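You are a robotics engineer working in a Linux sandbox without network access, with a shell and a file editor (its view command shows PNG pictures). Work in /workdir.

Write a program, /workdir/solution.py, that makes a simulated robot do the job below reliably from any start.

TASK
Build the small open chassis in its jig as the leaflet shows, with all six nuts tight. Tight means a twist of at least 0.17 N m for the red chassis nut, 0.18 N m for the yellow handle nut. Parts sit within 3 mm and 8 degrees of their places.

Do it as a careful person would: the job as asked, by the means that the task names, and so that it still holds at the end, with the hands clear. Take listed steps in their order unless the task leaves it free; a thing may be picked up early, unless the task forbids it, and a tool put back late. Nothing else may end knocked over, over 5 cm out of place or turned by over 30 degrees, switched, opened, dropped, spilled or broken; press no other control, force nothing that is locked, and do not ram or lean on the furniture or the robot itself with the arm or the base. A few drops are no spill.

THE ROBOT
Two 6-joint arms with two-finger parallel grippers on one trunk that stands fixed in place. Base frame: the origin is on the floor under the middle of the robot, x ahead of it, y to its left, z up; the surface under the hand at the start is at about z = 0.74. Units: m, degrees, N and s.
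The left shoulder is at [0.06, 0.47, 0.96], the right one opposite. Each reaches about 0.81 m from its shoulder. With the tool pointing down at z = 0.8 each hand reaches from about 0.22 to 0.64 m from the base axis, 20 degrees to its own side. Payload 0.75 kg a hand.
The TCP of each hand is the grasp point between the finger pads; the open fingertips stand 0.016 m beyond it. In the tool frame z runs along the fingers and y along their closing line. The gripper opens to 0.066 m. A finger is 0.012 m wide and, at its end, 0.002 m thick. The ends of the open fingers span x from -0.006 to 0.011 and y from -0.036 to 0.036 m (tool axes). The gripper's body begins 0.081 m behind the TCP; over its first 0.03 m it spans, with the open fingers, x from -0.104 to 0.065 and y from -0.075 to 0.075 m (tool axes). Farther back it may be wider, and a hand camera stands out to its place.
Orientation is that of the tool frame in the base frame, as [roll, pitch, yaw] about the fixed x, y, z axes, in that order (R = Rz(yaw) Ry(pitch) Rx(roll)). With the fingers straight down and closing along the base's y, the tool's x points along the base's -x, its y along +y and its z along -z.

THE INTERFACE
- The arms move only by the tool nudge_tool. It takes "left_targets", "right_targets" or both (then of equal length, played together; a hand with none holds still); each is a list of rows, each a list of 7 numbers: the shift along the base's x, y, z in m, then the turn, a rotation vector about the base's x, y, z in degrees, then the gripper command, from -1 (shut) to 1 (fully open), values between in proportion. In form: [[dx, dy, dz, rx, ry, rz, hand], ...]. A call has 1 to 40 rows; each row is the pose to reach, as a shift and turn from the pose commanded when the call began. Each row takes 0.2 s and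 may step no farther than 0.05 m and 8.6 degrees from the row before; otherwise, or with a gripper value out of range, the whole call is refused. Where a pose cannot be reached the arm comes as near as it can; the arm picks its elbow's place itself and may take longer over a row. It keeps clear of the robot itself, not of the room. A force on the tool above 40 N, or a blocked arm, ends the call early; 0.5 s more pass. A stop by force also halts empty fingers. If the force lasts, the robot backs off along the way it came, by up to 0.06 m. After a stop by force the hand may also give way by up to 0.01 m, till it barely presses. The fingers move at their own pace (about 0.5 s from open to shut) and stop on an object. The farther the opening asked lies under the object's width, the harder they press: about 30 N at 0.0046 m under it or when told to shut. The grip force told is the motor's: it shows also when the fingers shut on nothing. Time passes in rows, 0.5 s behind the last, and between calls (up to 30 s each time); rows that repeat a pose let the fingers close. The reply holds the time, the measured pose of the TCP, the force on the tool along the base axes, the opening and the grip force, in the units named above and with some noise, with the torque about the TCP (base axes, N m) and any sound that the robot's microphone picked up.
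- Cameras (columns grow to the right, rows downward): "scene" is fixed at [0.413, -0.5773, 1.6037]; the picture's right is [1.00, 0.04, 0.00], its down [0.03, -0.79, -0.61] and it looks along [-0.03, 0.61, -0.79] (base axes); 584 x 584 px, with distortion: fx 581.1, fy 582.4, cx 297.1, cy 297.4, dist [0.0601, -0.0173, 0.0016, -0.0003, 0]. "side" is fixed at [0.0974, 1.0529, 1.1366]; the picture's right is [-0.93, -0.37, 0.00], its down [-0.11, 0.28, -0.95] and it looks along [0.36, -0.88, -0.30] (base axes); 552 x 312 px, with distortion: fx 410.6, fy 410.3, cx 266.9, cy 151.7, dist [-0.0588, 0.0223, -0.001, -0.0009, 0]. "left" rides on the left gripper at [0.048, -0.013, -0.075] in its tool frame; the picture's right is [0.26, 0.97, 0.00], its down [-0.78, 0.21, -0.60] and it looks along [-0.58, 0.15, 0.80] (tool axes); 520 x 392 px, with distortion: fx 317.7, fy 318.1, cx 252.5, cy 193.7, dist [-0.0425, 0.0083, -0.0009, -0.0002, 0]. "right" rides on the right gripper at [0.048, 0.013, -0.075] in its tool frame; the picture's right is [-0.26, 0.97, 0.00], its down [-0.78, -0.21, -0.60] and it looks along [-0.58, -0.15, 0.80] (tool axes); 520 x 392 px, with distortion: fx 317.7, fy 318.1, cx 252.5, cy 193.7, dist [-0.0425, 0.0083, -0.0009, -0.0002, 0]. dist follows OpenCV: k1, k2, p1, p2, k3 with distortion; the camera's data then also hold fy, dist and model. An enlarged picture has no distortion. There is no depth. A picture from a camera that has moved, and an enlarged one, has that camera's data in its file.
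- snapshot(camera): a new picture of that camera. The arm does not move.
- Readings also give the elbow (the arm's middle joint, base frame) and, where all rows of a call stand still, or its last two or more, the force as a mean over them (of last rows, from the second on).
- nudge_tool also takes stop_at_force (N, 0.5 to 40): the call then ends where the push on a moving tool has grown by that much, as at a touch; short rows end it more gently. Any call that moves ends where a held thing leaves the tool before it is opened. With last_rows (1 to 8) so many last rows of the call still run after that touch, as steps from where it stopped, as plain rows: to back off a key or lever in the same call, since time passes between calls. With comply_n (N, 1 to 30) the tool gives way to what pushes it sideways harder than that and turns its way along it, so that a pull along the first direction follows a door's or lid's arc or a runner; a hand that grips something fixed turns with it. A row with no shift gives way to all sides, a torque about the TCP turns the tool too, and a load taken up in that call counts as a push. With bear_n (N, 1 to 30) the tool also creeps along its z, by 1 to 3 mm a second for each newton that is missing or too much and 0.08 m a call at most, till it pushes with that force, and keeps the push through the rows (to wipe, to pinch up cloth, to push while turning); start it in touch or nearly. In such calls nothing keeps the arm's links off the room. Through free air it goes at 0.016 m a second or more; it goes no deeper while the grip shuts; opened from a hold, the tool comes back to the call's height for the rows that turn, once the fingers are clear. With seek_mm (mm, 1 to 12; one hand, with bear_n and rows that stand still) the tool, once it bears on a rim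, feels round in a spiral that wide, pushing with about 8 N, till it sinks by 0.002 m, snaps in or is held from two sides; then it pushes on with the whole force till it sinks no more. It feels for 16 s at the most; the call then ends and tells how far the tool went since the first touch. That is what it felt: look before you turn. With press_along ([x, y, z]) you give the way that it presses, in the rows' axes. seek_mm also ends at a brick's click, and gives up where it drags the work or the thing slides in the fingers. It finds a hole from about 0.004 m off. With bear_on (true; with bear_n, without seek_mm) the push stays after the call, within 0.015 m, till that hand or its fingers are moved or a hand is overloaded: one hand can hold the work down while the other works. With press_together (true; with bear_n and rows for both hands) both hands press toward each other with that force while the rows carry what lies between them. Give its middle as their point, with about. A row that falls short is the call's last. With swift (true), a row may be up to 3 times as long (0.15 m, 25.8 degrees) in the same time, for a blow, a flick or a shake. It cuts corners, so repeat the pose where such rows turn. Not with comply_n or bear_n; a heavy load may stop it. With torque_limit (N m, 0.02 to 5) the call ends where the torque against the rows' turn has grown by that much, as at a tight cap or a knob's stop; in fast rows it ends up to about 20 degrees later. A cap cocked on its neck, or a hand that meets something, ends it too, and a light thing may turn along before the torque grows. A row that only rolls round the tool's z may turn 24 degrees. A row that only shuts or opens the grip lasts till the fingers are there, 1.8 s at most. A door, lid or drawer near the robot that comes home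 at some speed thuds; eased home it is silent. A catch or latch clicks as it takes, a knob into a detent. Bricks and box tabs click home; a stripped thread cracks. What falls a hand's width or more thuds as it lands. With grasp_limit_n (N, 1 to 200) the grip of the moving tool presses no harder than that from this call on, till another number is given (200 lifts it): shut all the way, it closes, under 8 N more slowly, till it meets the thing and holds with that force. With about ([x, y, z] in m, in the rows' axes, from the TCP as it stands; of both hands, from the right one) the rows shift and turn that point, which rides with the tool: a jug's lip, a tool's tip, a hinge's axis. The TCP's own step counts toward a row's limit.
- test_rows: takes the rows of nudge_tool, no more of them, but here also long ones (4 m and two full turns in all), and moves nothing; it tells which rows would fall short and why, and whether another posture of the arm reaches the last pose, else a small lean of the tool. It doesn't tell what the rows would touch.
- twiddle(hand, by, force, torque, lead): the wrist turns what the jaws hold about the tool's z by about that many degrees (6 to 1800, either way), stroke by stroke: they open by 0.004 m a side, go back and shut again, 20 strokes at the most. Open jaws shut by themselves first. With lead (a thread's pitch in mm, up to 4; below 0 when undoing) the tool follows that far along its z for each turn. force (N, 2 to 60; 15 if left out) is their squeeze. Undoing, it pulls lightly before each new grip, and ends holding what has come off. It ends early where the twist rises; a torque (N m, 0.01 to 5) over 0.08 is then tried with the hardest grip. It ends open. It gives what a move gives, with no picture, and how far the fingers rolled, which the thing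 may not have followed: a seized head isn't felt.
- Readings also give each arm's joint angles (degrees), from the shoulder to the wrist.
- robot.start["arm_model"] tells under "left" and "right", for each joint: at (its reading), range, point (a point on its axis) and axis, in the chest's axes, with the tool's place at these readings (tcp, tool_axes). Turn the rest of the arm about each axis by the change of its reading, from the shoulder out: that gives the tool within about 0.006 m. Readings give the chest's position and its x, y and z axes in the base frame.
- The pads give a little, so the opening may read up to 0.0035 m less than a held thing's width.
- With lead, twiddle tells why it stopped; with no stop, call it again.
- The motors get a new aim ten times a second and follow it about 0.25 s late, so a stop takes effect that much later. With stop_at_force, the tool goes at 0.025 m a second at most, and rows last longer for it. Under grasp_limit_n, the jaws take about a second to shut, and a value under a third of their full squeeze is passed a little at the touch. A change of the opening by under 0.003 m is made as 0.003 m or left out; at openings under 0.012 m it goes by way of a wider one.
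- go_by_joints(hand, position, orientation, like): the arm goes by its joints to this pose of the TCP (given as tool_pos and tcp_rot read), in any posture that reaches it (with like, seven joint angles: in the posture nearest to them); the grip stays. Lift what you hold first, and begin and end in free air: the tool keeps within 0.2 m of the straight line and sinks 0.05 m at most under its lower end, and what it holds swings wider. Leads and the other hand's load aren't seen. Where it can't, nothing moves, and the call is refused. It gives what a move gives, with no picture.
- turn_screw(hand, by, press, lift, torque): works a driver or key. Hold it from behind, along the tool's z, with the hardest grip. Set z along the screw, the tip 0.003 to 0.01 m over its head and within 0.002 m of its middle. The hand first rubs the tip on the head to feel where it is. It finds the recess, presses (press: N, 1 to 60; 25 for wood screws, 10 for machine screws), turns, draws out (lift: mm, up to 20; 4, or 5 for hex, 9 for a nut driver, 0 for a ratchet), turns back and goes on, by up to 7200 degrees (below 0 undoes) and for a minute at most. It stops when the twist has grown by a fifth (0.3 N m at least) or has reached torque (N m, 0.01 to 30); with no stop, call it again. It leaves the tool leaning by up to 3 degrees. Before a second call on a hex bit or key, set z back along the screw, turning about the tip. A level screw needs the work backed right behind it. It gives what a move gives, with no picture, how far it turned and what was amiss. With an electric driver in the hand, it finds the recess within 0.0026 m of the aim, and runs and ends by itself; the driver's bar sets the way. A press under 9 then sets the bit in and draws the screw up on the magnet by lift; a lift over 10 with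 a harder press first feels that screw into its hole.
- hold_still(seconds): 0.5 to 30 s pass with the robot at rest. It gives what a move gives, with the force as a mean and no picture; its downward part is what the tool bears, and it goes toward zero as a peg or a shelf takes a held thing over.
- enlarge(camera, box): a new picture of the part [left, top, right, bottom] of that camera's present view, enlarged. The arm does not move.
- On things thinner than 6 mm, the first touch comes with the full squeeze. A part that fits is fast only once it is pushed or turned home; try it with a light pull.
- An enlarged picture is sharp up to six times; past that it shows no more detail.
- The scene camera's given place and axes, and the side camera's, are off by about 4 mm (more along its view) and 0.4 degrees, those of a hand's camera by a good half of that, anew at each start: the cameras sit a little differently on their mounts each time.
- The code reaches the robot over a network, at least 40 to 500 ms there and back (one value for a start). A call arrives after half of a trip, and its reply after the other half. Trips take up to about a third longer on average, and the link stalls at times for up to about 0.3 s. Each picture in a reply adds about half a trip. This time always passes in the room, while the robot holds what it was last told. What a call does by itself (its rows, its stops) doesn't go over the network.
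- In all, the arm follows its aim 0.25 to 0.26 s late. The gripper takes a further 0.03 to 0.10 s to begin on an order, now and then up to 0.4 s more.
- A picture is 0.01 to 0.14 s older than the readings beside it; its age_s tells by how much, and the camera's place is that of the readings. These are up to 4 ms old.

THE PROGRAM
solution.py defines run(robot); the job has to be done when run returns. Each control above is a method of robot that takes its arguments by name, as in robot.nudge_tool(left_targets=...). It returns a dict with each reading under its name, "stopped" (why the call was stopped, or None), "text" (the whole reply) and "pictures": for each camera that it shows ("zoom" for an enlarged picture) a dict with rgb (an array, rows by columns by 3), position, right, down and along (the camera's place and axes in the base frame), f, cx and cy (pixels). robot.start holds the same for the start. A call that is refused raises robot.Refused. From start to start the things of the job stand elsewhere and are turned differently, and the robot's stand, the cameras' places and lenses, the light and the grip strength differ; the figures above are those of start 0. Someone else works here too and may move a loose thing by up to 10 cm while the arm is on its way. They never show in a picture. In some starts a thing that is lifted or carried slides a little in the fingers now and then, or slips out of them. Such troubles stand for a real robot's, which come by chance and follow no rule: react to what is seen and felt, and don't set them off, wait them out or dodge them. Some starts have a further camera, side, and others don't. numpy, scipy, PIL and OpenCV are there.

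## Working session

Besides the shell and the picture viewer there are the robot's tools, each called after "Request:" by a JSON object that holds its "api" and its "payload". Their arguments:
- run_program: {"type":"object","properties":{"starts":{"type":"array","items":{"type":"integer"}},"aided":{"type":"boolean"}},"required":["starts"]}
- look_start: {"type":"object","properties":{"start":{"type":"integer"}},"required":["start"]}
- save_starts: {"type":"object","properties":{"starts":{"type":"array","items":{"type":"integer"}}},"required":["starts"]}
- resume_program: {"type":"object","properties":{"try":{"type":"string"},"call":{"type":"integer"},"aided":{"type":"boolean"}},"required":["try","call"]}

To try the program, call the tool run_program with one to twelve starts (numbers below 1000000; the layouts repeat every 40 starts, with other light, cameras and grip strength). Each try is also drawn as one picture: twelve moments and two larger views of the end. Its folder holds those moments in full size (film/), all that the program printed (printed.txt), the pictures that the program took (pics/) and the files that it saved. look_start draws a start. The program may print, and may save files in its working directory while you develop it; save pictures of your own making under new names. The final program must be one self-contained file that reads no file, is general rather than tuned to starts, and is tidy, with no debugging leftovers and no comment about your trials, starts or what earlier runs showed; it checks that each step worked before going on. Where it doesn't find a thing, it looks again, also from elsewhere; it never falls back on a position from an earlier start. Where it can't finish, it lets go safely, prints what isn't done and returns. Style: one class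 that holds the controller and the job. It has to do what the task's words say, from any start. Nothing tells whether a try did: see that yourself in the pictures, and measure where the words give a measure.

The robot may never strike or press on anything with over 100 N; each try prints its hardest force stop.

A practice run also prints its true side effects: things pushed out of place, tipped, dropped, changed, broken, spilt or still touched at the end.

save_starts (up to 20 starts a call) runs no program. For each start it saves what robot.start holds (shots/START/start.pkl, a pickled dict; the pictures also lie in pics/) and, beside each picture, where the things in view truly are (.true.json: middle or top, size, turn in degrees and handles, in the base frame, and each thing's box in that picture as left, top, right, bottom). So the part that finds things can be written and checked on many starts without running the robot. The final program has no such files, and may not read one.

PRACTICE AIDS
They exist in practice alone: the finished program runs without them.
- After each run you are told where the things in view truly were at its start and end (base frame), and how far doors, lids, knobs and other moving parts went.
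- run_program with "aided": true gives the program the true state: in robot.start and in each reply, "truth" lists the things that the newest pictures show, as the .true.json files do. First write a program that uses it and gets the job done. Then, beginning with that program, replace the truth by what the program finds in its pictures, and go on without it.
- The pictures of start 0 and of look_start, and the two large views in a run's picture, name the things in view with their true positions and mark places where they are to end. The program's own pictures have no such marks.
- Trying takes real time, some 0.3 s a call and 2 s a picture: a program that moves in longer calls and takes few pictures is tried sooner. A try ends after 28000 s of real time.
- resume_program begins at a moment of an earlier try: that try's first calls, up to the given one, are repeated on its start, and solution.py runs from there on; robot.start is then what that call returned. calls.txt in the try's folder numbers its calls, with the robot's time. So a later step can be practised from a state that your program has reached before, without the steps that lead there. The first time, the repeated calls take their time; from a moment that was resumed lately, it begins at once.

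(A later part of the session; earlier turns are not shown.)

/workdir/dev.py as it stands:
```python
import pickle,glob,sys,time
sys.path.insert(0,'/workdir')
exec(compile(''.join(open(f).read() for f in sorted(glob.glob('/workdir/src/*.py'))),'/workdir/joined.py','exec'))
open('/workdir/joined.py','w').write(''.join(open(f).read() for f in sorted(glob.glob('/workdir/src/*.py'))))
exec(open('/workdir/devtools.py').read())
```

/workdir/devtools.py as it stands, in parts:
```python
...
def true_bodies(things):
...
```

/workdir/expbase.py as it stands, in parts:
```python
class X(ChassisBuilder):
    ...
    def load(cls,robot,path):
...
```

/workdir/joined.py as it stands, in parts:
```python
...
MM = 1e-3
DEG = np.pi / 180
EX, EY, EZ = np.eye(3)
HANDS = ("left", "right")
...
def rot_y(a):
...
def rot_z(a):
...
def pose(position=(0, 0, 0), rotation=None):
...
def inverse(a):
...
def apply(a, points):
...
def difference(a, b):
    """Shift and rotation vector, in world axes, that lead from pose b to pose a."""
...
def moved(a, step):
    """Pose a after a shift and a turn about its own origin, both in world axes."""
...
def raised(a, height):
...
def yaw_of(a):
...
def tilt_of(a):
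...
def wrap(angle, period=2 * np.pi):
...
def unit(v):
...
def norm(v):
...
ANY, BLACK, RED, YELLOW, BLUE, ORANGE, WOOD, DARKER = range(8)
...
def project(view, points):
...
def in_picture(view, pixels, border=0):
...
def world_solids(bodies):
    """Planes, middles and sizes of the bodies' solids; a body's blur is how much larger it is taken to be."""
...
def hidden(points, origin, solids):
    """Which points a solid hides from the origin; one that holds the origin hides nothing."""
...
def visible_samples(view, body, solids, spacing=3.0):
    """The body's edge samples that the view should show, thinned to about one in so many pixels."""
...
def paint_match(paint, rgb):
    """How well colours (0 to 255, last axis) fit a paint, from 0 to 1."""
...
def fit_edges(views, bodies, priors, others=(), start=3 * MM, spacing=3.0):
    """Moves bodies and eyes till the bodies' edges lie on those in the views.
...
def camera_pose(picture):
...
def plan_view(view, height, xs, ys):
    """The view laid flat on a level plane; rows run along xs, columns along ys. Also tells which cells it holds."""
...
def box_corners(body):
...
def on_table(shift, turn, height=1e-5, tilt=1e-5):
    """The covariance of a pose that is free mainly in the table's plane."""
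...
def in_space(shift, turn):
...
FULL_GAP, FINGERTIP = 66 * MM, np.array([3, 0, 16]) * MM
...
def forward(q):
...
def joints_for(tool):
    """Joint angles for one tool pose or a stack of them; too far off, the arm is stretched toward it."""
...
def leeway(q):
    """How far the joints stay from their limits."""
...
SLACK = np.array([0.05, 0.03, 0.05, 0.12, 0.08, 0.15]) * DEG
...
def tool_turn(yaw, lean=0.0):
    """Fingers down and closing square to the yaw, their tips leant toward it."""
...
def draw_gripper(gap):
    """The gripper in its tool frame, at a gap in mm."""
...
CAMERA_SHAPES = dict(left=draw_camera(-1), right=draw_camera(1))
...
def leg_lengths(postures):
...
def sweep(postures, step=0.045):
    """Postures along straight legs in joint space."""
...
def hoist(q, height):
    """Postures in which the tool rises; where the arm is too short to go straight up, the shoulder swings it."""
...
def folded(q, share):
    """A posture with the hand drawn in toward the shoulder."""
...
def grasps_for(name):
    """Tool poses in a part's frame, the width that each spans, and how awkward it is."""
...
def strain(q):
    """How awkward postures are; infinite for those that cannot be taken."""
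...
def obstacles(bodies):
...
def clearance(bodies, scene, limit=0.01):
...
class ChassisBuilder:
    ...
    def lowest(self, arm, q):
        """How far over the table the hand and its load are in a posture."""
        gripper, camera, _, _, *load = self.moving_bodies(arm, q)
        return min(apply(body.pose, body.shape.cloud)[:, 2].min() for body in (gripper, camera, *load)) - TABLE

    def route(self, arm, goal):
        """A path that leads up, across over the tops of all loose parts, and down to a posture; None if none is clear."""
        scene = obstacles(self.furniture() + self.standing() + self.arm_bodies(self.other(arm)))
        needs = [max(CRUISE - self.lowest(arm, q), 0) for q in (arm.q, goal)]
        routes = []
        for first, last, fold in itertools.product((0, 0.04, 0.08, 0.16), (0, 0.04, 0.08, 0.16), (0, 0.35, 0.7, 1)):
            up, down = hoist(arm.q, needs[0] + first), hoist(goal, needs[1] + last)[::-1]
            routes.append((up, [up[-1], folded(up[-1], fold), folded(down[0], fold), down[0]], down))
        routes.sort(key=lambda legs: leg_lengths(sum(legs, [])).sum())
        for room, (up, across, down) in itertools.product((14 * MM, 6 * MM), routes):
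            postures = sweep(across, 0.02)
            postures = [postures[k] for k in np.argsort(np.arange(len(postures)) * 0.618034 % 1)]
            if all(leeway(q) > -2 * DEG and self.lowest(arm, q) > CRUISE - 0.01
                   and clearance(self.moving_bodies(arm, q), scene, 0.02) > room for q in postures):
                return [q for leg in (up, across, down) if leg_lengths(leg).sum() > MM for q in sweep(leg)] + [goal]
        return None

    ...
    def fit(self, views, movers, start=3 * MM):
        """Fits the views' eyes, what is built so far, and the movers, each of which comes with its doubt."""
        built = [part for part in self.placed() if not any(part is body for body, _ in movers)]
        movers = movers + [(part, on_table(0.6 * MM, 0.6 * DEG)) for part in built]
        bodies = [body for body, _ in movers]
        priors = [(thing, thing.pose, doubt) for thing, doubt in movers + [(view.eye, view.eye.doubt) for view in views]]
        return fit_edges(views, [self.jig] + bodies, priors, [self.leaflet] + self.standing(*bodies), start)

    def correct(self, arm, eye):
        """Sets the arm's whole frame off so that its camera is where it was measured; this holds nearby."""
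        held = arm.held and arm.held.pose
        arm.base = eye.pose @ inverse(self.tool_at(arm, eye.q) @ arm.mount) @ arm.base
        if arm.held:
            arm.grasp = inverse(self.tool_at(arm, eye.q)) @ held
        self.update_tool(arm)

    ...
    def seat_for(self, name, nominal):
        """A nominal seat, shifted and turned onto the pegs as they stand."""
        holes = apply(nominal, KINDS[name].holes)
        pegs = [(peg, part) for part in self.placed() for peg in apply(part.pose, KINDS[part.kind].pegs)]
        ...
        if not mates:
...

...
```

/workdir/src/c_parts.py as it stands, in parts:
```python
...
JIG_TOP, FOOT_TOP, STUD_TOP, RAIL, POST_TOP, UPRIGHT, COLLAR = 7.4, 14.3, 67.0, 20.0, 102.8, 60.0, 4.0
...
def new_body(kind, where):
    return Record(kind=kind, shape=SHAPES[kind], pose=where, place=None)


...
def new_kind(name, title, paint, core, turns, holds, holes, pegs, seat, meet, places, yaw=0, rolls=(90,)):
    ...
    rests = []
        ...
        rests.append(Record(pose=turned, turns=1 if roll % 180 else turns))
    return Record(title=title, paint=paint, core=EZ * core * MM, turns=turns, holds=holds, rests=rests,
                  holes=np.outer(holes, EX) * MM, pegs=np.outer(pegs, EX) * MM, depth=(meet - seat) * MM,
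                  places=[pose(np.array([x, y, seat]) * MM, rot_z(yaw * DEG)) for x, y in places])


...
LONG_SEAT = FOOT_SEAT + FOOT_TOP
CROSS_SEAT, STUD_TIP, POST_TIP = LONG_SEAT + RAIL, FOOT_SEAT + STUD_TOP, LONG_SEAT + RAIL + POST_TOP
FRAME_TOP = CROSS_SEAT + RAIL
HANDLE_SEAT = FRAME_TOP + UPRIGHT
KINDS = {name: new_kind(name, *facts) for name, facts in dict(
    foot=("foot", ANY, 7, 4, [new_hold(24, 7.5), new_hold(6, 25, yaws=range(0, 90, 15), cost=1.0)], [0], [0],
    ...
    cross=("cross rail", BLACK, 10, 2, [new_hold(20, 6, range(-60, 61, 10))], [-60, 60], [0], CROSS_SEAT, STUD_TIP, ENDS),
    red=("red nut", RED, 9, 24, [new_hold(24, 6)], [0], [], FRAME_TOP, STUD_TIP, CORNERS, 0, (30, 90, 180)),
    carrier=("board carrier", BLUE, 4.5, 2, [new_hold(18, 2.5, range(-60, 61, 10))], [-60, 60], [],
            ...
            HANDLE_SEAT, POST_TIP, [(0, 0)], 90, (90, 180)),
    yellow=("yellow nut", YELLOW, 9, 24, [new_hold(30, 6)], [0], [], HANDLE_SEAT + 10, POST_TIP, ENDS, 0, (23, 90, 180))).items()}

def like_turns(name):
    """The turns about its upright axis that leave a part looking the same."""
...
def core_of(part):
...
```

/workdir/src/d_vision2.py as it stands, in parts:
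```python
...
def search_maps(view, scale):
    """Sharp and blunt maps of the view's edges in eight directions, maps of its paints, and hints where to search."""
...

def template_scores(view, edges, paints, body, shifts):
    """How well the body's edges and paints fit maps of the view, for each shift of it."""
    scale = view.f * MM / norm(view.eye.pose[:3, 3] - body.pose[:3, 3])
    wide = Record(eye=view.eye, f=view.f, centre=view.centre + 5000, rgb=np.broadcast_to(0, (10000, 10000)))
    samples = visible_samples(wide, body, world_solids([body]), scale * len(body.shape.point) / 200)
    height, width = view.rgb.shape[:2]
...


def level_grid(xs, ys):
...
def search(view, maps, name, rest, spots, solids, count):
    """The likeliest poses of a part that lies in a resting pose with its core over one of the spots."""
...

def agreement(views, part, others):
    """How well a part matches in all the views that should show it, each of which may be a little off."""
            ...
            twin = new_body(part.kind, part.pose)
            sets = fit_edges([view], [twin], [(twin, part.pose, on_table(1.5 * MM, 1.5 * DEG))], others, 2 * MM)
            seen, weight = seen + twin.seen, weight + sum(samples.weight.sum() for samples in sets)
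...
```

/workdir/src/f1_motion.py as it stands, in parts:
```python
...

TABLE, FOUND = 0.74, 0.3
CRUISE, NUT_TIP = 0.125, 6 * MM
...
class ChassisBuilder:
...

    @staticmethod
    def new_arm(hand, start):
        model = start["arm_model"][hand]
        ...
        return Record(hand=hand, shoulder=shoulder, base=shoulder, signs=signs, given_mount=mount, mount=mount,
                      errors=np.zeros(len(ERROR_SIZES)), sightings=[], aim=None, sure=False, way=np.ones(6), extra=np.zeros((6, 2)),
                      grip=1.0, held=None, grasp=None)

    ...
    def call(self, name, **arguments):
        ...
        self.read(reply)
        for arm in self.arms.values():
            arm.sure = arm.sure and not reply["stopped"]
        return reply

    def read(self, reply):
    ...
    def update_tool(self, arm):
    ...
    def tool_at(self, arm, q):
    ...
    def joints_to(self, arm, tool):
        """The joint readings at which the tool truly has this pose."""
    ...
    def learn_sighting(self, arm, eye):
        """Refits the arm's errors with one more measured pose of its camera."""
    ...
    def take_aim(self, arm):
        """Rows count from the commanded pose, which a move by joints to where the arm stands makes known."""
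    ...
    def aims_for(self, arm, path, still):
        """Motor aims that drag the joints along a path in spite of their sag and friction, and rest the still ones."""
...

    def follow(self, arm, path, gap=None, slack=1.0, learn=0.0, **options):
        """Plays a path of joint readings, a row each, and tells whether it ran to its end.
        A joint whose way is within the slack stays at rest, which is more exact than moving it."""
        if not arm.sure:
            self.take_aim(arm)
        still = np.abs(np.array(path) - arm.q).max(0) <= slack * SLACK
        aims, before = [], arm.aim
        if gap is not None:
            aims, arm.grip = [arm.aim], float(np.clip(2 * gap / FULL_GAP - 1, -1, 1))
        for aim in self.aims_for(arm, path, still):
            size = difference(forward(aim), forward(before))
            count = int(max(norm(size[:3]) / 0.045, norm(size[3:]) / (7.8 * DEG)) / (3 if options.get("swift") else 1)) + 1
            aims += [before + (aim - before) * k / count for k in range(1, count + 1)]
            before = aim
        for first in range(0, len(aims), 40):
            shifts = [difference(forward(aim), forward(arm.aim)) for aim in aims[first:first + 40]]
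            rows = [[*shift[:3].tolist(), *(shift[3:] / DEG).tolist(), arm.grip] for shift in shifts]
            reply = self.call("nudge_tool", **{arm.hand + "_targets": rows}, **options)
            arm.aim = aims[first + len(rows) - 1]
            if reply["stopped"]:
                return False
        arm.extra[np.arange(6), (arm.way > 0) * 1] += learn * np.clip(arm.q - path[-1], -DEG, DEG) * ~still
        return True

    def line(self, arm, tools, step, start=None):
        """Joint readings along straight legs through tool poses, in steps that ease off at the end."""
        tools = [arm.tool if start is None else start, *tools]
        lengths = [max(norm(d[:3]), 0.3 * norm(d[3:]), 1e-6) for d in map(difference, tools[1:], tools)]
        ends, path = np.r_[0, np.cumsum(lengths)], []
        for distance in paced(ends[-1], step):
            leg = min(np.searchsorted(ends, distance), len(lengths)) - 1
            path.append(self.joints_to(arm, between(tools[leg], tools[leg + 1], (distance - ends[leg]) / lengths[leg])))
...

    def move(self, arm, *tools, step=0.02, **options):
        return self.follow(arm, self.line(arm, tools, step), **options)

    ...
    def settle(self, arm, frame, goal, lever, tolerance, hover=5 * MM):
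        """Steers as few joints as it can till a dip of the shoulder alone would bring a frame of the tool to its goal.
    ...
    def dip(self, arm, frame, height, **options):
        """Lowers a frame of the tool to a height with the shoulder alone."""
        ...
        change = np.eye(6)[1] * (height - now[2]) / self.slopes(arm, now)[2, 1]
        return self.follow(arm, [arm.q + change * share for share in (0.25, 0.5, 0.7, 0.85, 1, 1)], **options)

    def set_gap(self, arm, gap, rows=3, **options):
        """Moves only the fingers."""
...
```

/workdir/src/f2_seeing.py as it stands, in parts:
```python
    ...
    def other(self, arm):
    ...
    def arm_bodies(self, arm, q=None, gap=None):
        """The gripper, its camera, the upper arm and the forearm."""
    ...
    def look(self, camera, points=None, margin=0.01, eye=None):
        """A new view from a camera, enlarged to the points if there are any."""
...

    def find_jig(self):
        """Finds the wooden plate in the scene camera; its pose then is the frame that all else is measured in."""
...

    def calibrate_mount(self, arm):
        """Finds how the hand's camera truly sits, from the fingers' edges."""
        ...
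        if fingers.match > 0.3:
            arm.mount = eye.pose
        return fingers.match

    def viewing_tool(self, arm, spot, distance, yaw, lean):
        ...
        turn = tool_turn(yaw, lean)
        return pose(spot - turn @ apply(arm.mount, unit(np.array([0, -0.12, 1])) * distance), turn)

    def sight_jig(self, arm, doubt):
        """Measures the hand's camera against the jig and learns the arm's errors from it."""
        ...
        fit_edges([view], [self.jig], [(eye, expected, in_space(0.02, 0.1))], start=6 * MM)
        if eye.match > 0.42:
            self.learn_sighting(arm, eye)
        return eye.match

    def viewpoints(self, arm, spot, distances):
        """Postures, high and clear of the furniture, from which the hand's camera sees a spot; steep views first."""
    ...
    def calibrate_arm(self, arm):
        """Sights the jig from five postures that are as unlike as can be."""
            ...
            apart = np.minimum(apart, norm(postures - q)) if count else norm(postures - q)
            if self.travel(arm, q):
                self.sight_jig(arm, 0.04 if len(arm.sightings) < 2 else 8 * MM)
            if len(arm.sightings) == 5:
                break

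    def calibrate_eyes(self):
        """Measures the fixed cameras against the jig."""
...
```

View /workdir/pics/lf.jpg

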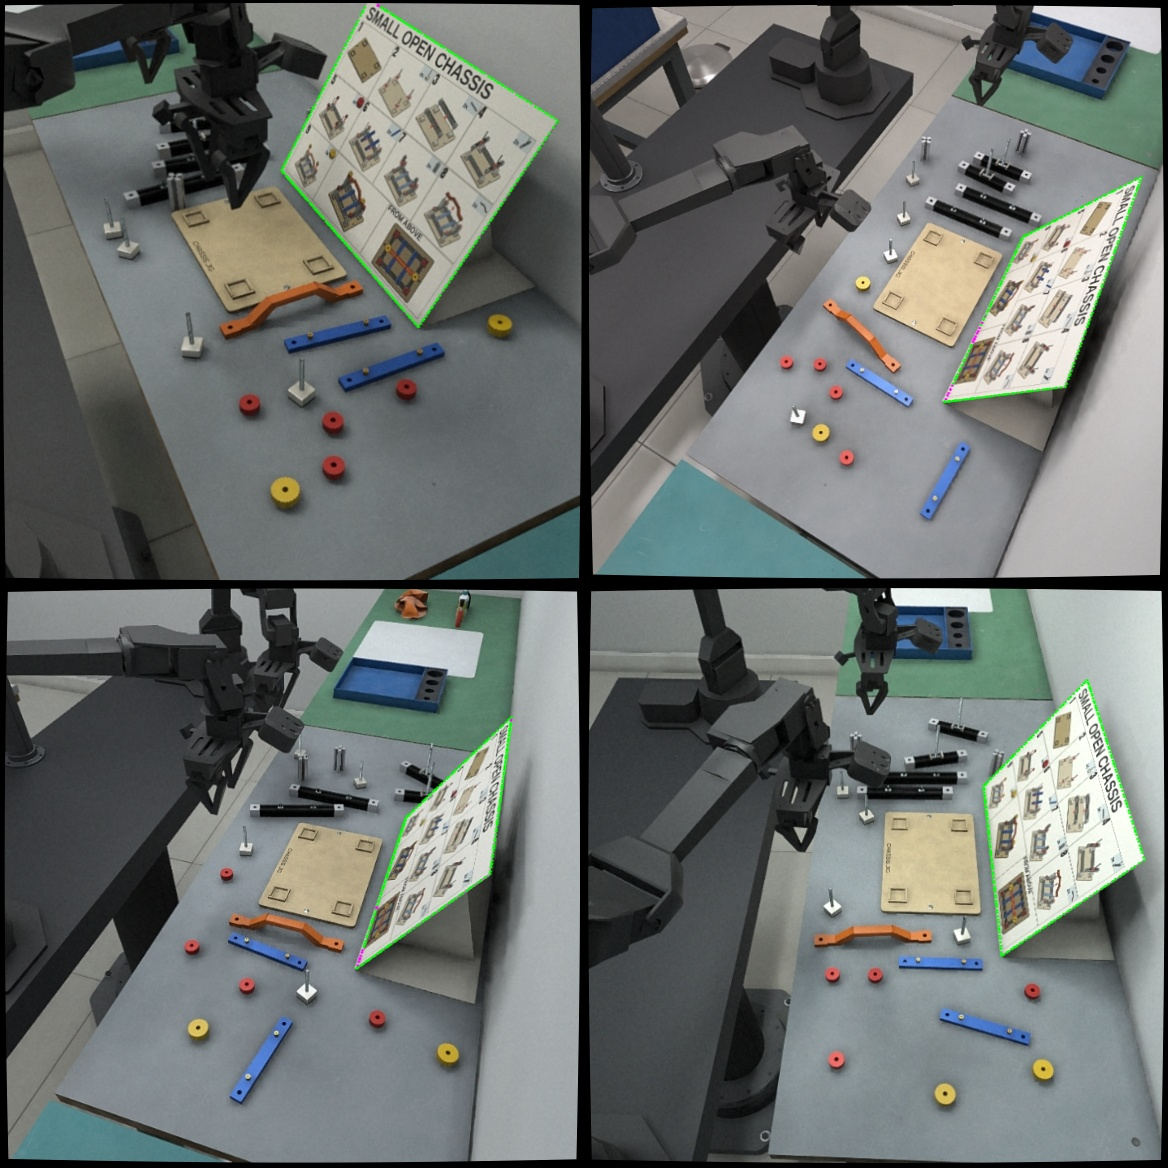

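```bash
cd /workdir && cp -r src src_old1 && python3 - <<'EOF'
p='/workdir/src/f1_motion.py'; t=open(p).read()
a=t.index('TABLE, FOUND'); b=t.index('    @staticmethod\n    def new_arm')
t=t[:a]+'''TABLE, CRUISE = 0.74, 0.125
OPEN_PLAY, RELEASE_PLAY, LEAST_ROOM, RELAY_COST = 6 * MM, 3 * MM, 1.5 * MM, 3.0
FOUND, MATCHED = 0.55, 0.42
NUT_TIP, NUT_RUN, PITCH, RUNNING_GRIP, TIGHTENING_GRIP = 6.5 * MM, 8 * MM, 1 * MM, 12, 24
ERROR_SIZES = np.r_[[0.05] * 6, [8 * MM] * 3, [0.4 * DEG] * 3, [0.5 * DEG] * 3, [3 * DEG] * 3]


class ChassisBuilder:
    """Holds what is known of arms, cameras and parts, and does the leaflet's steps with it.
    A step that does not work out raises RuntimeError; the builder then takes stock and goes on."""

    def __init__(self, robot):
        self.robot = robot
        self.lenses = {name: Record(f=picture["f"], centre=np.array([picture["cx"], picture["cy"]]), rgb=picture["rgb"])
                       for name, picture in robot.start["pictures"].items()}
        self.eyes = {name: Record(pose=camera_pose(picture), doubt=in_space(5 * MM, 0.45 * DEG))
                     for name, picture in robot.start["pictures"].items() if name not in HANDS}
        self.arms = {hand: self.new_arm(hand, robot.start) for hand in HANDS}
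        self.jig, self.leaflet, self.parts, self.grasp_costs = None, None, [], {}
        self.focus, self.shunned = None, {}
        self.read(robot.start)

'''+t[b:]
t=t.replace("""                      errors=np.zeros(len(ERROR_SIZES)), sightings=[], aim=None, sure=False, way=np.ones(6), extra=np.zeros((6, 2)),
                      grip=1.0, held=None, grasp=None)""","""                      errors=np.zeros(len(ERROR_SIZES)), sightings=[], aim=None, sure=False, way=np.ones(6),
                      extra=np.zeros((6, 2)), grip=1.0, held=None, grasp=None, carry=None, parking=None)""")
t=t.replace("""        for arm in self.arms.values():
            arm.sure = arm.sure and not reply["stopped"]
        return reply
""","""        if reply["stopped"]:
            for arm in self.arms.values():
                arm.sure = False
            raise RuntimeError(reply["stopped"])
        for arm in self.arms.values():
            if arm.held and not self.holds(arm):
                raise RuntimeError(f"the {KINDS[arm.held.kind].title} has left the {arm.hand} hand")

    @staticmethod
    def holds(arm):
        return arm.gap > 0.5 * arm.carry.width
""")
a=t.index('    def follow('); b=t.index('    def line(')
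t=t[:a]+'''    def follow(self, arm, path, gap=None, slack=1.0, learn=0.0, **options):
        """Plays a path of joint readings, a row each; with a gap, the fingers go there first.
        A joint whose way is within the slack stays at rest, which is more exact than moving it."""
        if not arm.sure:
            self.take_aim(arm)
        still = np.abs(np.array(path) - arm.q).max(0) <= slack * SLACK
        aims, before = [], arm.aim
        if gap is not None:
            aims, arm.grip = [arm.aim], float(np.clip(2 * gap / FULL_GAP - 1, -1, 1))
        for aim in self.aims_for(arm, path, still):
            size = difference(forward(aim), forward(before))
            rows = max(norm(size[:3]) / 0.044, norm(size[3:]) / (7.8 * DEG), np.abs(aim - before).max() / (15 * DEG))
            count = int(rows / (3 if options.get("swift") else 1)) + 1
            aims += [before + (aim - before) * k / count for k in range(1, count + 1)]
            before = aim
        for first in range(0, len(aims), 40):
            shifts = [difference(forward(aim), forward(arm.aim)) for aim in aims[first:first + 40]]
            rows = [[*shift[:3].tolist(), *(shift[3:] / DEG).tolist(), arm.grip] for shift in shifts]
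            arm.aim, arm.sure = aims[first + len(rows) - 1], False
            self.call("nudge_tool", **{arm.hand + "_targets": rows}, **options)
            arm.sure = True
        arm.extra[np.arange(6), (arm.way > 0) * 1] += learn * np.clip(arm.q - path[-1], -DEG, DEG) * ~still

'''+t[b:]
t=t.replace("        return self.follow(arm, self.line(arm, tools, step), **options)","        self.follow(arm, self.line(arm, tools, step), **options)")
t=t.replace("        return self.follow(arm, [arm.q + change * share","        self.follow(arm, [arm.q + change * share")
a=t.index('    def set_gap(')
t=t[:a]+'''    def set_gap(self, arm, gap, rows=2, **options):
        """Moves only the fingers."""
        arm.grip = float(np.clip(2 * gap / FULL_GAP - 1, -1, 1))
        self.call("nudge_tool", **{arm.hand + "_targets": [[0, 0, 0, 0, 0, 0, arm.grip]] * rows}, **options)

    def rise(self, arm, height):
        self.follow(arm, sweep(hoist(arm.q, height), 0.015))

'''
open(p,'w').write(t)

p='/workdir/src/f2_seeing.py'; t=open(p).read()
a=t.index('    def find_jig('); b=t.index('    def calibrate_mount(')
t=t[:a]+'''    def find_jig(self, camera):
        """Looks for the wooden plate; its pose then is the frame that all else is measured in."""
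        xs, ys = np.arange(0.2, 0.8, 0.004), np.arange(-0.45, 0.55, 0.004)
        image, valid = plan_view(self.look(camera), TABLE + JIG_TOP * MM, xs, ys)
        wood = (paint_match(WOOD, image) * valid).astype(np.float32)
        score = cv2.boxFilter(wood, -1, (61, 43)) * 2.4 - cv2.boxFilter(wood, -1, (73, 55)) * 1.6
        i, j = np.unravel_index(score.argmax(), score.shape)
        guess = pose([xs[i], ys[j], TABLE])
        view = self.look(camera, box_corners(new_body("jig", guess)), 0.03)
        tries = [new_body("jig", guess @ pose(shift, rot_z(yaw * DEG)))
                 for yaw in (0, -8, 8) for shift in level_grid((-0.02, 0, 0.02), (-0.02, 0, 0.02))]
        for jig in tries:
            fit_edges([view], [jig], [(jig, jig.pose, on_table(0.02, 0.2))], start=8 * MM)
        return max(tries, key=lambda jig: jig.match)

    def find_leaflet(self):
        """Fits the leaflet, which leans behind the jig and must not be touched."""
        views = [self.look(camera) for camera in self.eyes]
        tries = [new_body("leaflet", self.jig.pose @ pose(shift)) for shift in level_grid((0.11, 0.13), np.linspace(-0.08, 0.08, 11))]
        for leaflet in tries:
            fit_edges(views, [leaflet], [(leaflet, leaflet.pose, on_table(0.015, 1 * DEG))], start=8 * MM)
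        self.leaflet = max(tries, key=lambda leaflet: leaflet.match)

'''+t[b:]
t=t.replace("""            arm.mount = eye.pose
        return fingers.match
""","""            arm.mount = eye.pose
""")
t=t.replace("""        if eye.match > 0.42:
            self.learn_sighting(arm, eye)
        return eye.match
""","""        if eye.match > MATCHED:
            self.learn_sighting(arm, eye)
""")
t=t.replace("unit(np.array([0, -0.12, 1])) * distance","unit(np.array([0, -0.2, 1])) * distance")
t=t.replace("""            if self.travel(arm, q):
                self.sight_jig(arm, 0.04 if len(arm.sightings) < 2 else 8 * MM)
            if len(arm.sightings) == 5:
                break
""","""            if self.route(arm, q):
                self.travel(arm, q)
                self.sight_jig(arm, 0.04 if len(arm.sightings) < 2 else 8 * MM)
            if len(arm.sightings) >= 5:
                return
        raise RuntimeError(f"the {arm.hand} hand's camera does not find the jig")
""")
open(p,'w').write(t)
EOF
cat > src/f2b_survey.py <<'EOF'
    # ------------------------------------------------------------ finding the parts

    def missing(self, name):
        return len(KINDS[name].places) - sum(part.kind == name for part in self.parts)

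    def placed(self, name=None):
        return [part for part in self.standing() if part.place is not None and name in (None, part.kind)]

    def loose(self, name=None):
        return [part for part in self.standing() if part.place is None and name in (None, part.kind)]

    def open_places(self, name):
        return [place for place in KINDS[name].places if not any(part.place is place for part in self.placed(name))]

    def forget(self, part):
        self.parts = [other for other in self.parts if other is not part]

    def over_jig(self, points):
        return (np.abs(apply(inverse(self.jig.pose), points)[..., :2]) < [0.09, 0.125]).all(-1)

    def table_spots(self, step):
        return apply(self.jig.pose, level_grid(np.arange(-0.225, 0.305, step), np.arange(-0.53, 0.53, step)))

    def masks(self, *left_out):
        """The known things, a little larger than they are, so that they hide their own edges from a search."""
        return [self.leaflet] + [Record(shape=part.shape, pose=part.pose, blur=1.5 * MM) for part in self.standing(*left_out)]

    def candidates(self, view, spots, toppled):
        """Where the view suggests that missing parts are; toppled ones may lie any way up, and on what is built."""
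        spots = spots[in_picture(view, project(view, spots)[0], -60)]
        if not len(spots):
            return []
        maps, over = search_maps(view, view.f / np.median(project(view, spots)[1])), self.over_jig(spots)
        tops = [(part.pose[2, 3] - TABLE + part.shape.solids_top) for part in self.placed()] + [JIG_TOP * MM]
        levels = [spots[~over]] + [spots[over] + EZ * top for top in np.unique(np.round(tops, 2)) if toppled]
        solids = world_solids([self.leaflet, *view.screens, *self.standing()])
        found = [part for name, kind in KINDS.items() if self.missing(name) for rest in kind.rests[:None if toppled else 1]
                 for level in levels for part in search(view, maps, name, rest, level, solids, self.missing(name) + 2)]
        for part in found:
            fit_edges([view], [part], [(part, part.pose, on_table(3 * MM, 4 * DEG))], [self.leaflet], 1.2 * MM)
        return [part for part in found if part.match > 0.4]

    def place_of(self, part):
        """The open place that a part sits in, or None; a nut may still have to be run down."""
        kind = KINDS[part.kind]
        for place in self.open_places(part.kind):
            off = inverse(self.jig.pose @ place) @ part.pose
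            if (norm(off[:2, 3]) < 2.5 * MM and -1.5 * MM < off[2, 3] < (NUT_RUN if kind.nut else 1.5 * MM)
                    and tilt_of(off) < 6 * DEG and abs(wrap(yaw_of(off), 2 * np.pi / kind.turns)) < 7.6 * DEG):
                return place
        return None

    def adopt(self, candidates, views, least=FOUND):
        """Takes the candidates that the views agree on for parts, the surest first; they then explain their edges."""
        distinct = []
        for part in sorted(candidates, key=lambda part: -part.match * part.seen / (part.seen + 20)):
            if all(other.kind != part.kind or norm(core_of(other) - core_of(part)) > 8 * MM
                   or norm(other.pose[:3, 2] - part.pose[:3, 2]) > 0.1 for other in distinct):
                part.worth, part.judged = np.inf, None
                distinct.append(part)
        while distinct:
            part = distinct.pop(int(np.argmax([part.worth for part in distinct])))
            if not self.missing(part.kind) or clearance([part], obstacles([self.leaflet] + self.loose())) < -2 * MM:
                continue
            if part.judged == len(self.parts):
                part.place = self.place_of(part)
                self.parts.append(part)
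                continue
            part.worth, part.judged = agreement(views, part, self.masks()), len(self.parts)
            if part.worth > least:
                distinct.append(part)

    def doubt_parts(self, views):
        """Forgets the parts that the views should show plainly but do not."""
        for part in self.standing():
            others, matches = [self.leaflet] + self.standing(part), []
            for view in views:
                shown = len(visible_samples(view, part, world_solids([part, *others, *view.screens])).pick)
                if shown > max(20, 0.6 * len(visible_samples(boundless(view), part, world_solids([part])).pick)):
                    matches.append(agreement([view], part, others, 4 * MM))
            if max(matches, default=1) < MATCHED:
                self.forget(part)

    def in_sight(self, view, spots):
        solids = world_solids([self.leaflet, *view.screens])
        return np.all([in_picture(view, project(view, points)[0], 10) & ~hidden(points, view.eye.pose[:3, 3], solids)
                       for points in (spots, spots + EZ * 0.05)], axis=0)

    def look_round(self, camera, spot, span=0.16):
        return self.look(camera, spot + span * level_grid((-1, 1), (-1, 1)) + EZ * 0.03, 0.02)

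    def overlook(self, spot, spots, wanted):
        """Takes a hand's camera to where it sees most of the wanted spots, and returns its view."""
        arm = min(self.arms.values(), key=lambda arm: (arm.held is not None, norm(arm.base[:3, 3] - spot)))
        self.park(self.other(arm))

        def worth(q):
            lens, eye = self.lenses[arm.hand], Record(pose=self.tool_at(arm, q) @ arm.mount)
            view = Record(eye=eye, f=lens.f, centre=lens.centre, rgb=lens.rgb, screens=self.arm_bodies(arm, q, FULL_GAP))
            return (wanted * np.minimum(0.4 / norm(spots - eye.pose[:3, 3]), 1) ** 4) @ self.in_sight(view, spots)
        postures = sorted(self.viewpoints(arm, spot, (0.3, 0.38)), key=worth, reverse=True)
        q = next((q for q in postures[:8] if self.route(arm, q)), None)
        if q is not None:
            self.travel(arm, q, FULL_GAP)
        return self.look_round(arm.hand, spot)

    def survey(self, focus=None):
        """Looks from ever new places till every part is found. A focus is where something went wrong."""
        spots, fine = self.table_spots(0.02), self.table_spots(2.5 * MM)
        if focus is None:
            wanted = 1.0 - self.over_jig(spots)
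            tiles = [apply(self.jig.pose, [x, side * y, 0]) for side in (-1, 1) for x, y in ((-0.07, 0.14), (-0.09, 0.4), (0.16, 0.38))]
            fresh = [self.look_round("scene", tile) for tile in tiles]
        else:
            focus = np.r_[focus[:2], TABLE]
            wanted = 0.02 + np.exp(-(norm(spots - focus) / 0.12) ** 2)
            fresh = [self.overlook(focus, spots, wanted)] + [self.look_round(camera, focus) for camera in self.eyes]
        wanted[point_depths(spots + EZ * 0.01, world_solids([self.leaflet])) < 0] = 0
        views, found = [], []
        for count in range(12):
            views += fresh
            self.doubt_parts(fresh)
            toppled = focus is not None or count > 5
            for view in fresh:
                wanted[self.in_sight(view, spots)] *= 0.2
                found += self.candidates(view, fine, toppled)
            self.adopt(found + (self.askew(found, views) if toppled else []), views, FOUND - 0.01 * count)
            if not any(self.missing(name) for name in KINDS):
                return
            spot = spots[(np.exp(-(norm(spots[:, None] - spots) / 0.08) ** 2) @ wanted).argmax()]
            fresh = [self.overlook(spot, spots, wanted), self.look_round("scene", spot)]
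            wanted *= 1 - 0.5 * np.exp(-(norm(spots - spot) / 0.1) ** 2)

    def askew(self, found, views):
        """Further candidates: those found and those at the next open places, set free to shift and tilt."""
        guesses = [part for part in found if self.missing(part.kind)]
        guesses += [new_body(name, raised(self.jig.pose @ place, height)) for name in KINDS if self.missing(name)
                    for place in self.open_places(name) for height in np.arange(0, KINDS[name].depth + 5 * MM, 6 * MM)]
        parts = [new_body(guess.kind, guess.pose) for guess in guesses]
        for part in parts:
            fit_edges(views, [part], [(part, part.pose, in_space(5 * MM, 8 * DEG))], self.masks(), 5 * MM)
        return [part for part in parts if part.match > 0.4]

EOF
cat > src/f3_planning.py <<'EOF'
    # ------------------------------------------------------------ planning

    def furniture(self):
        return [new_body("bench", self.jig.pose), self.jig, self.leaflet]

    def standing(self, *left_out):
        """The parts that stand on the table or in the jig."""
        left_out = [*left_out, *(arm.held for arm in self.arms.values())]
        return [part for part in self.parts if not any(part is other for other in left_out)]

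    def scene(self, *left_out):
        return obstacles(self.furniture() + self.standing(*left_out))

    def hand_bodies(self, arm, tool, gap):
        return [Record(shape=shape, pose=tool, blur=0) for shape in (draw_gripper(round(gap / MM)), CAMERA_SHAPES[arm.hand])]

    def moving_bodies(self, arm, q):
        """The arm with what it holds."""
        bodies = self.arm_bodies(arm, q)
        return bodies + ([new_body(arm.held.kind, bodies[0].pose @ arm.grasp)] if arm.held else [])

    def rough_joints(self, arm, tools):
        return joints_for(inverse(arm.base) @ tools) - arm.errors[:6]

    def reach_costs(self, arm, tools, rise):
        """The strain of reaching tool poses from above."""
        above = tools.copy()
        above[..., 2, 3] += rise
        q, q_above = self.rough_joints(arm, tools), self.rough_joints(arm, above)
        return np.where(np.abs(q - q_above).max(-1) < 60 * DEG, np.maximum(strain(q), strain(q_above)), np.inf)

    def new_stop(self, name, grasps, where, rise, play, scene, cost=0.0, place=None, part=None):
        """A spot where a part is taken or left, with the open fingers' play on each side.
        It knows the tool's pose for each grasp and each like way of turning the part there."""
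        tools = where @ like_turns(name) @ grasps.poses[:, None]
        return Record(name=name, grasps=grasps, where=where, play=play, scene=scene, cost=cost, place=place, part=part, known={},
                      tools=tools, reach={hand: self.reach_costs(arm, tools, rise) for hand, arm in self.arms.items()})

    def best_turn(self, stop, hand, grasp):
        """The cost and the tool pose of the best way to use a grasp at a stop, crowding counted in."""
        if (hand, grasp) not in stop.known:
            best, costs = (np.inf, None), stop.reach[hand][grasp]
            for turn in np.argsort(costs):
                if costs[turn] >= best[0]:
                    break
                tool, gap = stop.tools[grasp, turn], stop.grasps.widths[grasp] + 2 * stop.play
                room = clearance(self.hand_bodies(self.arms[hand], tool, gap), stop.scene, 8 * MM)
                cost = costs[turn] + 0.4 * (8 * MM / room - 1) ** 1.5 if room > LEAST_ROOM else np.inf
                best = min(best, (cost, tool), key=lambda option: option[0])
            stop.known[hand, grasp] = best
        return stop.known[hand, grasp]

    def grasp_cost(self, name, hand, grasp):
        """How awkward a grasp is; infinite if the part itself is in the gripper's way."""
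        if (name, hand, grasp) not in self.grasp_costs:
            grasps = grasps_for(name)
            hands = self.hand_bodies(self.arms[hand], grasps.poses[grasp], grasps.widths[grasp] + 8 * MM)
            room = clearance(hands, obstacles([new_body(name, np.eye(4))]))
            self.grasp_costs[name, hand, grasp] = grasps.costs[grasp] if room > 3.5 * MM else np.inf
        return self.grasp_costs[name, hand, grasp]

    def shun(self, carry):
        """Makes a grasp that has failed, and those like it, dearer."""
        name = carry.source.name
        for grasp, tool in enumerate(grasps_for(name).poses):
            if norm(difference(tool, carry.grasp) * [1, 1, 1, 0.1, 0.1, 0.1]) < 0.022:
                self.grasp_costs[name, carry.arm.hand, grasp] = self.grasp_cost(name, carry.arm.hand, grasp) + 1

    def best_carry(self, sources, targets, bound=np.inf):
        """The cheapest way for one hand to take a part from a source to a target, or None."""
        options, best = [], None
        for source, target, hand in itertools.product(sources, targets, HANDS):
            least = source.grasps.costs + source.reach[hand].min(1) + target.reach[hand].min(1) + source.cost + target.cost
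            options += [(least[grasp], source, target, hand, grasp) for grasp in np.nonzero(least < bound)[0]]
        for least, source, target, hand, grasp in sorted(options, key=lambda option: option[0]):
            if least >= bound:
                break
            cost = self.grasp_cost(source.name, hand, grasp) + source.cost + target.cost
            for stop in (source, target):
                cost += self.best_turn(stop, hand, grasp)[0] if cost < bound else 0
            if cost < bound:
                bound = cost
                best = Record(cost=cost, arm=self.arms[hand], source=source, target=target, grasp=source.grasps.poses[grasp],
                              width=source.grasps.widths[grasp], take=source.known[hand, grasp][1], tries=0)
        return best

    def place_stop(self, name, grasps, place, scene):
        return self.new_stop(name, grasps, self.jig.pose @ place, KINDS[name].depth + 0.03, RELEASE_PLAY, scene, place=place)

    def free_stops(self, part, grasps, rest):
        """Stops on the table, clear of everything, where a part can be put down in a resting pose.
        Half of them lie where both hands reach best, the others are spread out."""
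        around, scene = obstacles([self.jig, self.leaflet] + self.standing(part)), self.scene(part)
        yaws, options = np.arange(0, 360 / rest.turns, 22.5) * DEG, []
        for spot, yaw in itertools.product(level_grid(np.arange(-0.19, 0.1, 0.02), np.arange(-0.42, 0.43, 0.02)), yaws):
            body = new_body(part.kind, self.jig.pose @ pose(spot, rot_z(yaw)) @ rest.pose)
            corners = apply(inverse(self.jig.pose), box_corners(body))
            if corners[:, 0].min() > -0.215 and np.abs(corners[:, 1]).max() < 0.51:
                options.append(body)
        central = sorted(options, key=lambda body: body.pose[0, 3] + 1.5 * abs(body.pose[1, 3]))
        spread = [options[k] for k in np.argsort(np.arange(len(options)) * 0.618034 % 1)]
        stops = []
        for bodies in (central, spread):
            rooms = ((body, clearance([body], around, 25 * MM)) for body in bodies)
            for body, room in itertools.islice((pair for pair in rooms if pair[1] > 10 * MM), 40):
                stops.append(self.new_stop(part.kind, grasps, body.pose, 0.1, OPEN_PLAY, scene, 0.5 * (25 * MM / room - 1)))
        return stops

    def best_chain(self, sources, targets, rest):
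        """The first carry of the cheapest way from a source to a target: direct, or by way of a rest on the table."""
        best = self.best_carry(sources, targets)
        bound = best.cost if best else np.inf
        for source in sources if bound > RELAY_COST else []:
            for stop in self.free_stops(source.part, source.grasps, rest):
                second = self.best_carry([stop], targets, bound - RELAY_COST)
                first = second and self.best_carry([source], [stop], bound - RELAY_COST - second.cost)
                if first:
                    best, bound = first, first.cost + second.cost + RELAY_COST
        return best

    def plan(self, name):
        """The next carry for a kind of part. What lies on the jig goes first, and so do the places farthest off."""
        kind, grasps, parts = KINDS[name], grasps_for(name), self.loose(name)
        parts = [part for part in parts if self.over_jig(core_of(part))] or parts
        sources = [self.new_stop(name, grasps, part.pose, 0.1, OPEN_PLAY, self.scene(part), part=part) for part in parts]
        for place in sorted(self.open_places(name), key=self.remoteness, reverse=True):
            scene = self.scene(*(part for part in parts if self.over_jig(core_of(part))))
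            carry = self.best_chain(sources, [self.place_stop(name, grasps, place, scene)], kind.rests[0])
            if carry:
                return carry
        for source in sources:
            carry = self.best_chain([source], self.free_stops(source.part, grasps, kind.rests[0]), kind.rests[1])
            if carry:
                return carry
        raise RuntimeError(f"no hand can get at a {kind.title}")

    def remoteness(self, place):
        return min(norm(arm.base[:2, 3] - (self.jig.pose @ place)[:2, 3]) for arm in self.arms.values())

    def landing(self, arm):
        """Where the held part goes, and its pose there: as planned if the grasp as it now is allows, else on the table."""
        part, target = arm.held, arm.carry.target
        grasps = Record(poses=inverse(arm.grasp)[None], widths=[arm.carry.width])

        def options():
            if target.place is not None and arm.carry.tries < 3:
                yield [self.place_stop(part.kind, grasps, target.place, self.scene())]
            if target.place is None:
                yield [self.new_stop(part.kind, grasps, target.where, 0.1, RELEASE_PLAY, self.scene())]
            for rest in KINDS[part.kind].rests:
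                yield self.free_stops(part, grasps, rest)
        for stops in options():
            stop = min(stops, key=lambda stop: stop.cost + self.best_turn(stop, arm.hand, 0)[0], default=None)
            if stop and stop.known[arm.hand, 0][1] is not None:
                return stop.place, stop.known[arm.hand, 0][1] @ arm.grasp
        raise RuntimeError(f"the {KINDS[part.kind].title} cannot be put down anywhere")

EOF
cat > src/f4_handling.py <<'EOF'
    # ------------------------------------------------------------ travelling

    def lowest(self, arm, q):
        """How far over the table the hand and its load are in a posture."""
        gripper, camera, _, _, *load = self.moving_bodies(arm, q)
        return min(apply(body.pose, body.shape.cloud)[:, 2].min() for body in (gripper, camera, *load)) - TABLE

    def route(self, arm, goal):
        """A path that leads up, across over the tops of all loose parts, and down to a posture; None if none is clear."""
        scene = obstacles(self.furniture() + self.standing() + self.arm_bodies(self.other(arm)))
        needs = [max(CRUISE - self.lowest(arm, q), 0) for q in (arm.q, goal)]
        routes = []
        for first, last, fold in itertools.product((0, 0.04, 0.08, 0.16), (0, 0.04, 0.08, 0.16), (0, 0.35, 0.7, 1)):
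            up, down = hoist(arm.q, needs[0] + first), hoist(goal, needs[1] + last)[::-1]
            routes.append((up, [up[-1], folded(up[-1], fold), folded(down[0], fold), down[0]], down))
        routes.sort(key=lambda legs: leg_lengths(sum(legs, [])).sum())
        for room, (up, across, down) in itertools.product((14 * MM, 6 * MM), routes):
            postures = sweep(across, 0.02)
            postures = [postures[k] for k in np.argsort(np.arange(len(postures)) * 0.618034 % 1)]
            if all(leeway(q) > -2 * DEG and self.lowest(arm, q) > CRUISE - 0.01
                   and clearance(self.moving_bodies(arm, q), scene, 0.02) > room for q in postures):
                return [q for leg in (up, across, down) if leg_lengths(leg).sum() > MM for q in sweep(leg)] + [goal]
        return None

    def travel(self, arm, goal, gap=None):
        """Goes to a posture, and there sets the fingers to a gap."""
        arm.base = moved(arm.shoulder, arm.errors[6:12])
        self.update_tool(arm)
        path = self.route(arm, goal)
        if path is None:
            raise RuntimeError(f"the {arm.hand} arm finds no clear way")
        self.follow(arm, path, learn=0.3)
        if gap is not None and abs(gap - arm.gap) > 2 * MM:
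            self.set_gap(arm, gap)

    def parkings(self, arm):
        """Folded postures out of the way; those first that hide least of the table's middle from the fixed cameras."""
        middle = level_grid(np.arange(0.3, 0.66, 0.03), np.arange(-0.24, 0.3, 0.03)) + EZ * (TABLE + 0.05)
        postures = [np.array([np.sign(arm.base[1, 3]) * swing, -35, 125, 0, 80, 0]) * DEG for swing in (60, 90, 30, 0)]
        return sorted(postures, key=lambda q: sum(hidden(middle, eye.pose[:3, 3], world_solids(self.arm_bodies(arm, q))).sum()
                                                  for eye in self.eyes.values()))

    def park(self, arm):
        if np.abs(arm.q - arm.parking).max() > 5 * DEG:
            self.travel(arm, arm.parking)

    # ------------------------------------------------------------ measuring

    def fit(self, views, movers, start=3 * MM):
        """Fits the views' eyes, what is built so far, and the movers, each of which comes with its doubt."""
        built = [part for part in self.placed() if not any(part is body for body, _ in movers)]
        movers = movers + [(part, on_table(0.5 * MM, 0.6 * DEG)) for part in built]
        bodies = [body for body, _ in movers]
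        priors = [(thing, thing.pose, doubt) for thing, doubt in movers + [(view.eye, view.eye.doubt) for view in views]]
        return fit_edges(views, [self.jig] + bodies, priors, [self.leaflet] + self.standing(*bodies), start)

    def correct(self, arm, eye):
        """Sets the arm's whole frame off so that its camera is where it was measured; this holds nearby."""
        held = arm.held and arm.held.pose
        arm.base = eye.pose @ inverse(self.tool_at(arm, eye.q) @ arm.mount) @ arm.base
        if arm.held:
            arm.grasp = inverse(self.tool_at(arm, eye.q)) @ held
        self.update_tool(arm)

    def confirm(self, arm, part):
        """Finds a part anew from above it, since it or its neighbours may have been moved; tells how far off it was."""
        before, spots = part.pose, self.table_spots(2.5 * MM)
        views = [self.look(arm.hand), self.look_round("scene", core_of(part), 0.13)]
        self.doubt_parts(views)
        self.forget(part)
        guesses = [new_body(part.kind, before) for _ in range(2)]
        for view, guess in zip(views, guesses):
            fit_edges([view], [guess], [(guess, before, on_table(8 * MM, 8 * DEG))], self.masks(), 5 * MM)
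        found = [guess for guess in guesses if guess.match > MATCHED]
        for view in views:
            found += self.candidates(view, spots[norm(spots - before[:3, 3] * [1, 1, 0] - EZ * TABLE) < 0.13], False)
        known = len(self.parts)
        self.adopt(found, views, MATCHED + 0.06)
        near = [new for new in self.parts[known:] if new.kind == part.kind and norm((new.pose - before)[:3, 3]) < 12 * MM]
        if not near or any(self.missing(name) for name in KINDS) and len(self.parts) < known + 1:
            raise RuntimeError(f"the {KINDS[part.kind].title} is not where it was")
        self.forget(near[0])
        self.parts.append(part)
        part.pose = min(near[0].pose @ like_turns(part.kind), key=lambda turned: norm(difference(turned, before)[3:]))

    def locate(self, arm, part, start):
        """Measures a loose part and its neighbours with the hand's own camera."""
        view = self.look(arm.hand, box_corners(part), 0.012 + start)
        near = [other for other in self.loose() if other is not part and in_picture(view, project(view, box_corners(other))[0]).any()]
        self.fit([view], [(part, on_table(2 * start, 6 * DEG))] + [(other, on_table(3 * MM, 3 * DEG)) for other in near], start)
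        self.correct(arm, view.eye)
        if part.match < 0.3:
            raise RuntimeError(f"the hand's camera does not see the {KINDS[part.kind].title}")

    def measure(self, arm, part, goal, thorough=False):
        """Measures a part in or at the hand against the jig and what is built in it, with every camera that sees it.
        Where it is not found at once, or if asked to be thorough, it also tries slips in the fingers."""
        points, before = np.vstack([box_corners(part), box_corners(new_body(part.kind, goal))]), part.pose
        views = [self.look(camera, points, 0.03) for camera in (arm.hand, *self.eyes)]
        self.fit(views, [(part, in_space(2 * MM, 2 * DEG))])
        if arm.held and (thorough or part.match < 0.5):
            tips = arm.tool @ pose(FINGERTIP)
            slips = [new_body(part.kind, tips @ pose(np.array([x, 0, z]) * MM, rot_y(tilt * DEG)) @ inverse(tips) @ before)
                     for x, z, tilt in itertools.product((-16, -8, 0, 8, 16), (-8, 0, 8), (-24, -12, 0, 12, 24))]
            for slip in slips:
                fit_edges(views, [slip], [(slip, slip.pose, in_space(4 * MM, 6 * DEG))], self.masks(), 4 * MM)
            part.pose = max([part, *slips], key=lambda body: body.match * body.seen / (body.seen + 20)).pose
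            self.fit(views, [(part, in_space(2 * MM, 2 * DEG))], 2 * MM)
        self.correct(arm, views[0].eye)
        for eye in self.eyes.values():
            eye.doubt = eye.covariance + in_space(0.1 * MM, 0.005 * DEG)
        if part.match < 0.35:
            raise RuntimeError(f"the cameras do not see the {KINDS[part.kind].title} where it should be")
        return views[0].eye

    def seat_for(self, name, nominal):
        """A nominal seat, shifted and turned onto the pegs as they stand."""
        holes = apply(nominal, KINDS[name].holes)
        pegs = [(peg, part) for part in self.placed() for peg in apply(part.pose, KINDS[part.kind].pegs)]
        mates = [min(pegs, key=lambda peg: norm((peg[0] - hole)[:2])) for hole in holes] if name != "foot" else []
        if not mates:
            return nominal
        ends = np.array([peg for peg, _ in mates])
        heading = np.arctan2(*(ends[-1] - ends[0])[1::-1]) if len(ends) > 1 else yaw_of(mates[0][1].pose)
        turn = 0 if KINDS[name].nut else wrap(heading - yaw_of(nominal), np.pi / 2)
        return moved(nominal, np.r_[(ends - holes).mean(0)[:2], 0, 0, 0, turn])

    @staticmethod
    def height_over(part, seat):
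        """How far the higher of the part's holes is over its seat."""
        return apply(part.pose, KINDS[part.kind].holes)[:, 2].max() - seat[2, 3]

    # ------------------------------------------------------------ taking and leaving

    def pick(self, carry):
        arm, part = carry.arm, carry.source.part
        self.park(self.other(arm))
        self.focus, grasp, tips = core_of(part), inverse(part.pose) @ carry.take, pose(FINGERTIP)
        gap, q = carry.width + 2 * OPEN_PLAY, self.joints_to(arm, carry.take)
        self.travel(arm, hoist(q, max(CRUISE - self.lowest(arm, q), 0.08))[-1], FULL_GAP)
        self.confirm(arm, part)
        if (clearance(self.hand_bodies(arm, part.pose @ grasp, gap), self.scene(part)) < 0
                or leeway(self.joints_to(arm, part.pose @ grasp)) < -DEG):
            raise RuntimeError(f"the {KINDS[part.kind].title} cannot be taken as planned")
        self.follow(arm, sweep([arm.q, hoist(self.joints_to(arm, part.pose @ grasp), 0.045)[-1]], 0.03), gap)
        self.locate(arm, part, 4 * MM)
        goal = part.pose @ grasp @ tips
        self.move(arm, raised(part.pose @ grasp, 0.03), raised(part.pose @ grasp, 5 * MM), step=0.012)
        self.settle(arm, tips, goal, 0.02, 1.2 * MM)
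        self.dip(arm, tips, goal[2, 3] + 0.5 * MM)
        self.set_gap(arm, 0, rows=4, grasp_limit_n=200)
        if not carry.width - 4 * MM < arm.gap < carry.width + 3 * MM:
            raise RuntimeError(f"the fingers did not close on the {KINDS[part.kind].title}")
        centred = inverse(arm.tool) @ part.pose
        centred[1, 3] -= apply(centred, grasp[:3, 3])[1]
        arm.held, arm.grasp, arm.carry = part, centred, carry
        self.rise(arm, 0.03)

    def deliver(self, arm):
        """Takes the held part to its place, or to a spot on the table."""
        place, goal = self.landing(arm)
        arm.carry.tries += 1
        self.park(self.other(arm))
        if place is None:
            self.put_down(arm, goal)
        else:
            self.insert(arm, goal)

    def put_down(self, arm, goal):
        self.travel(arm, self.joints_to(arm, raised(goal, 0.015) @ inverse(arm.grasp)))
        self.measure(arm, arm.held, goal)
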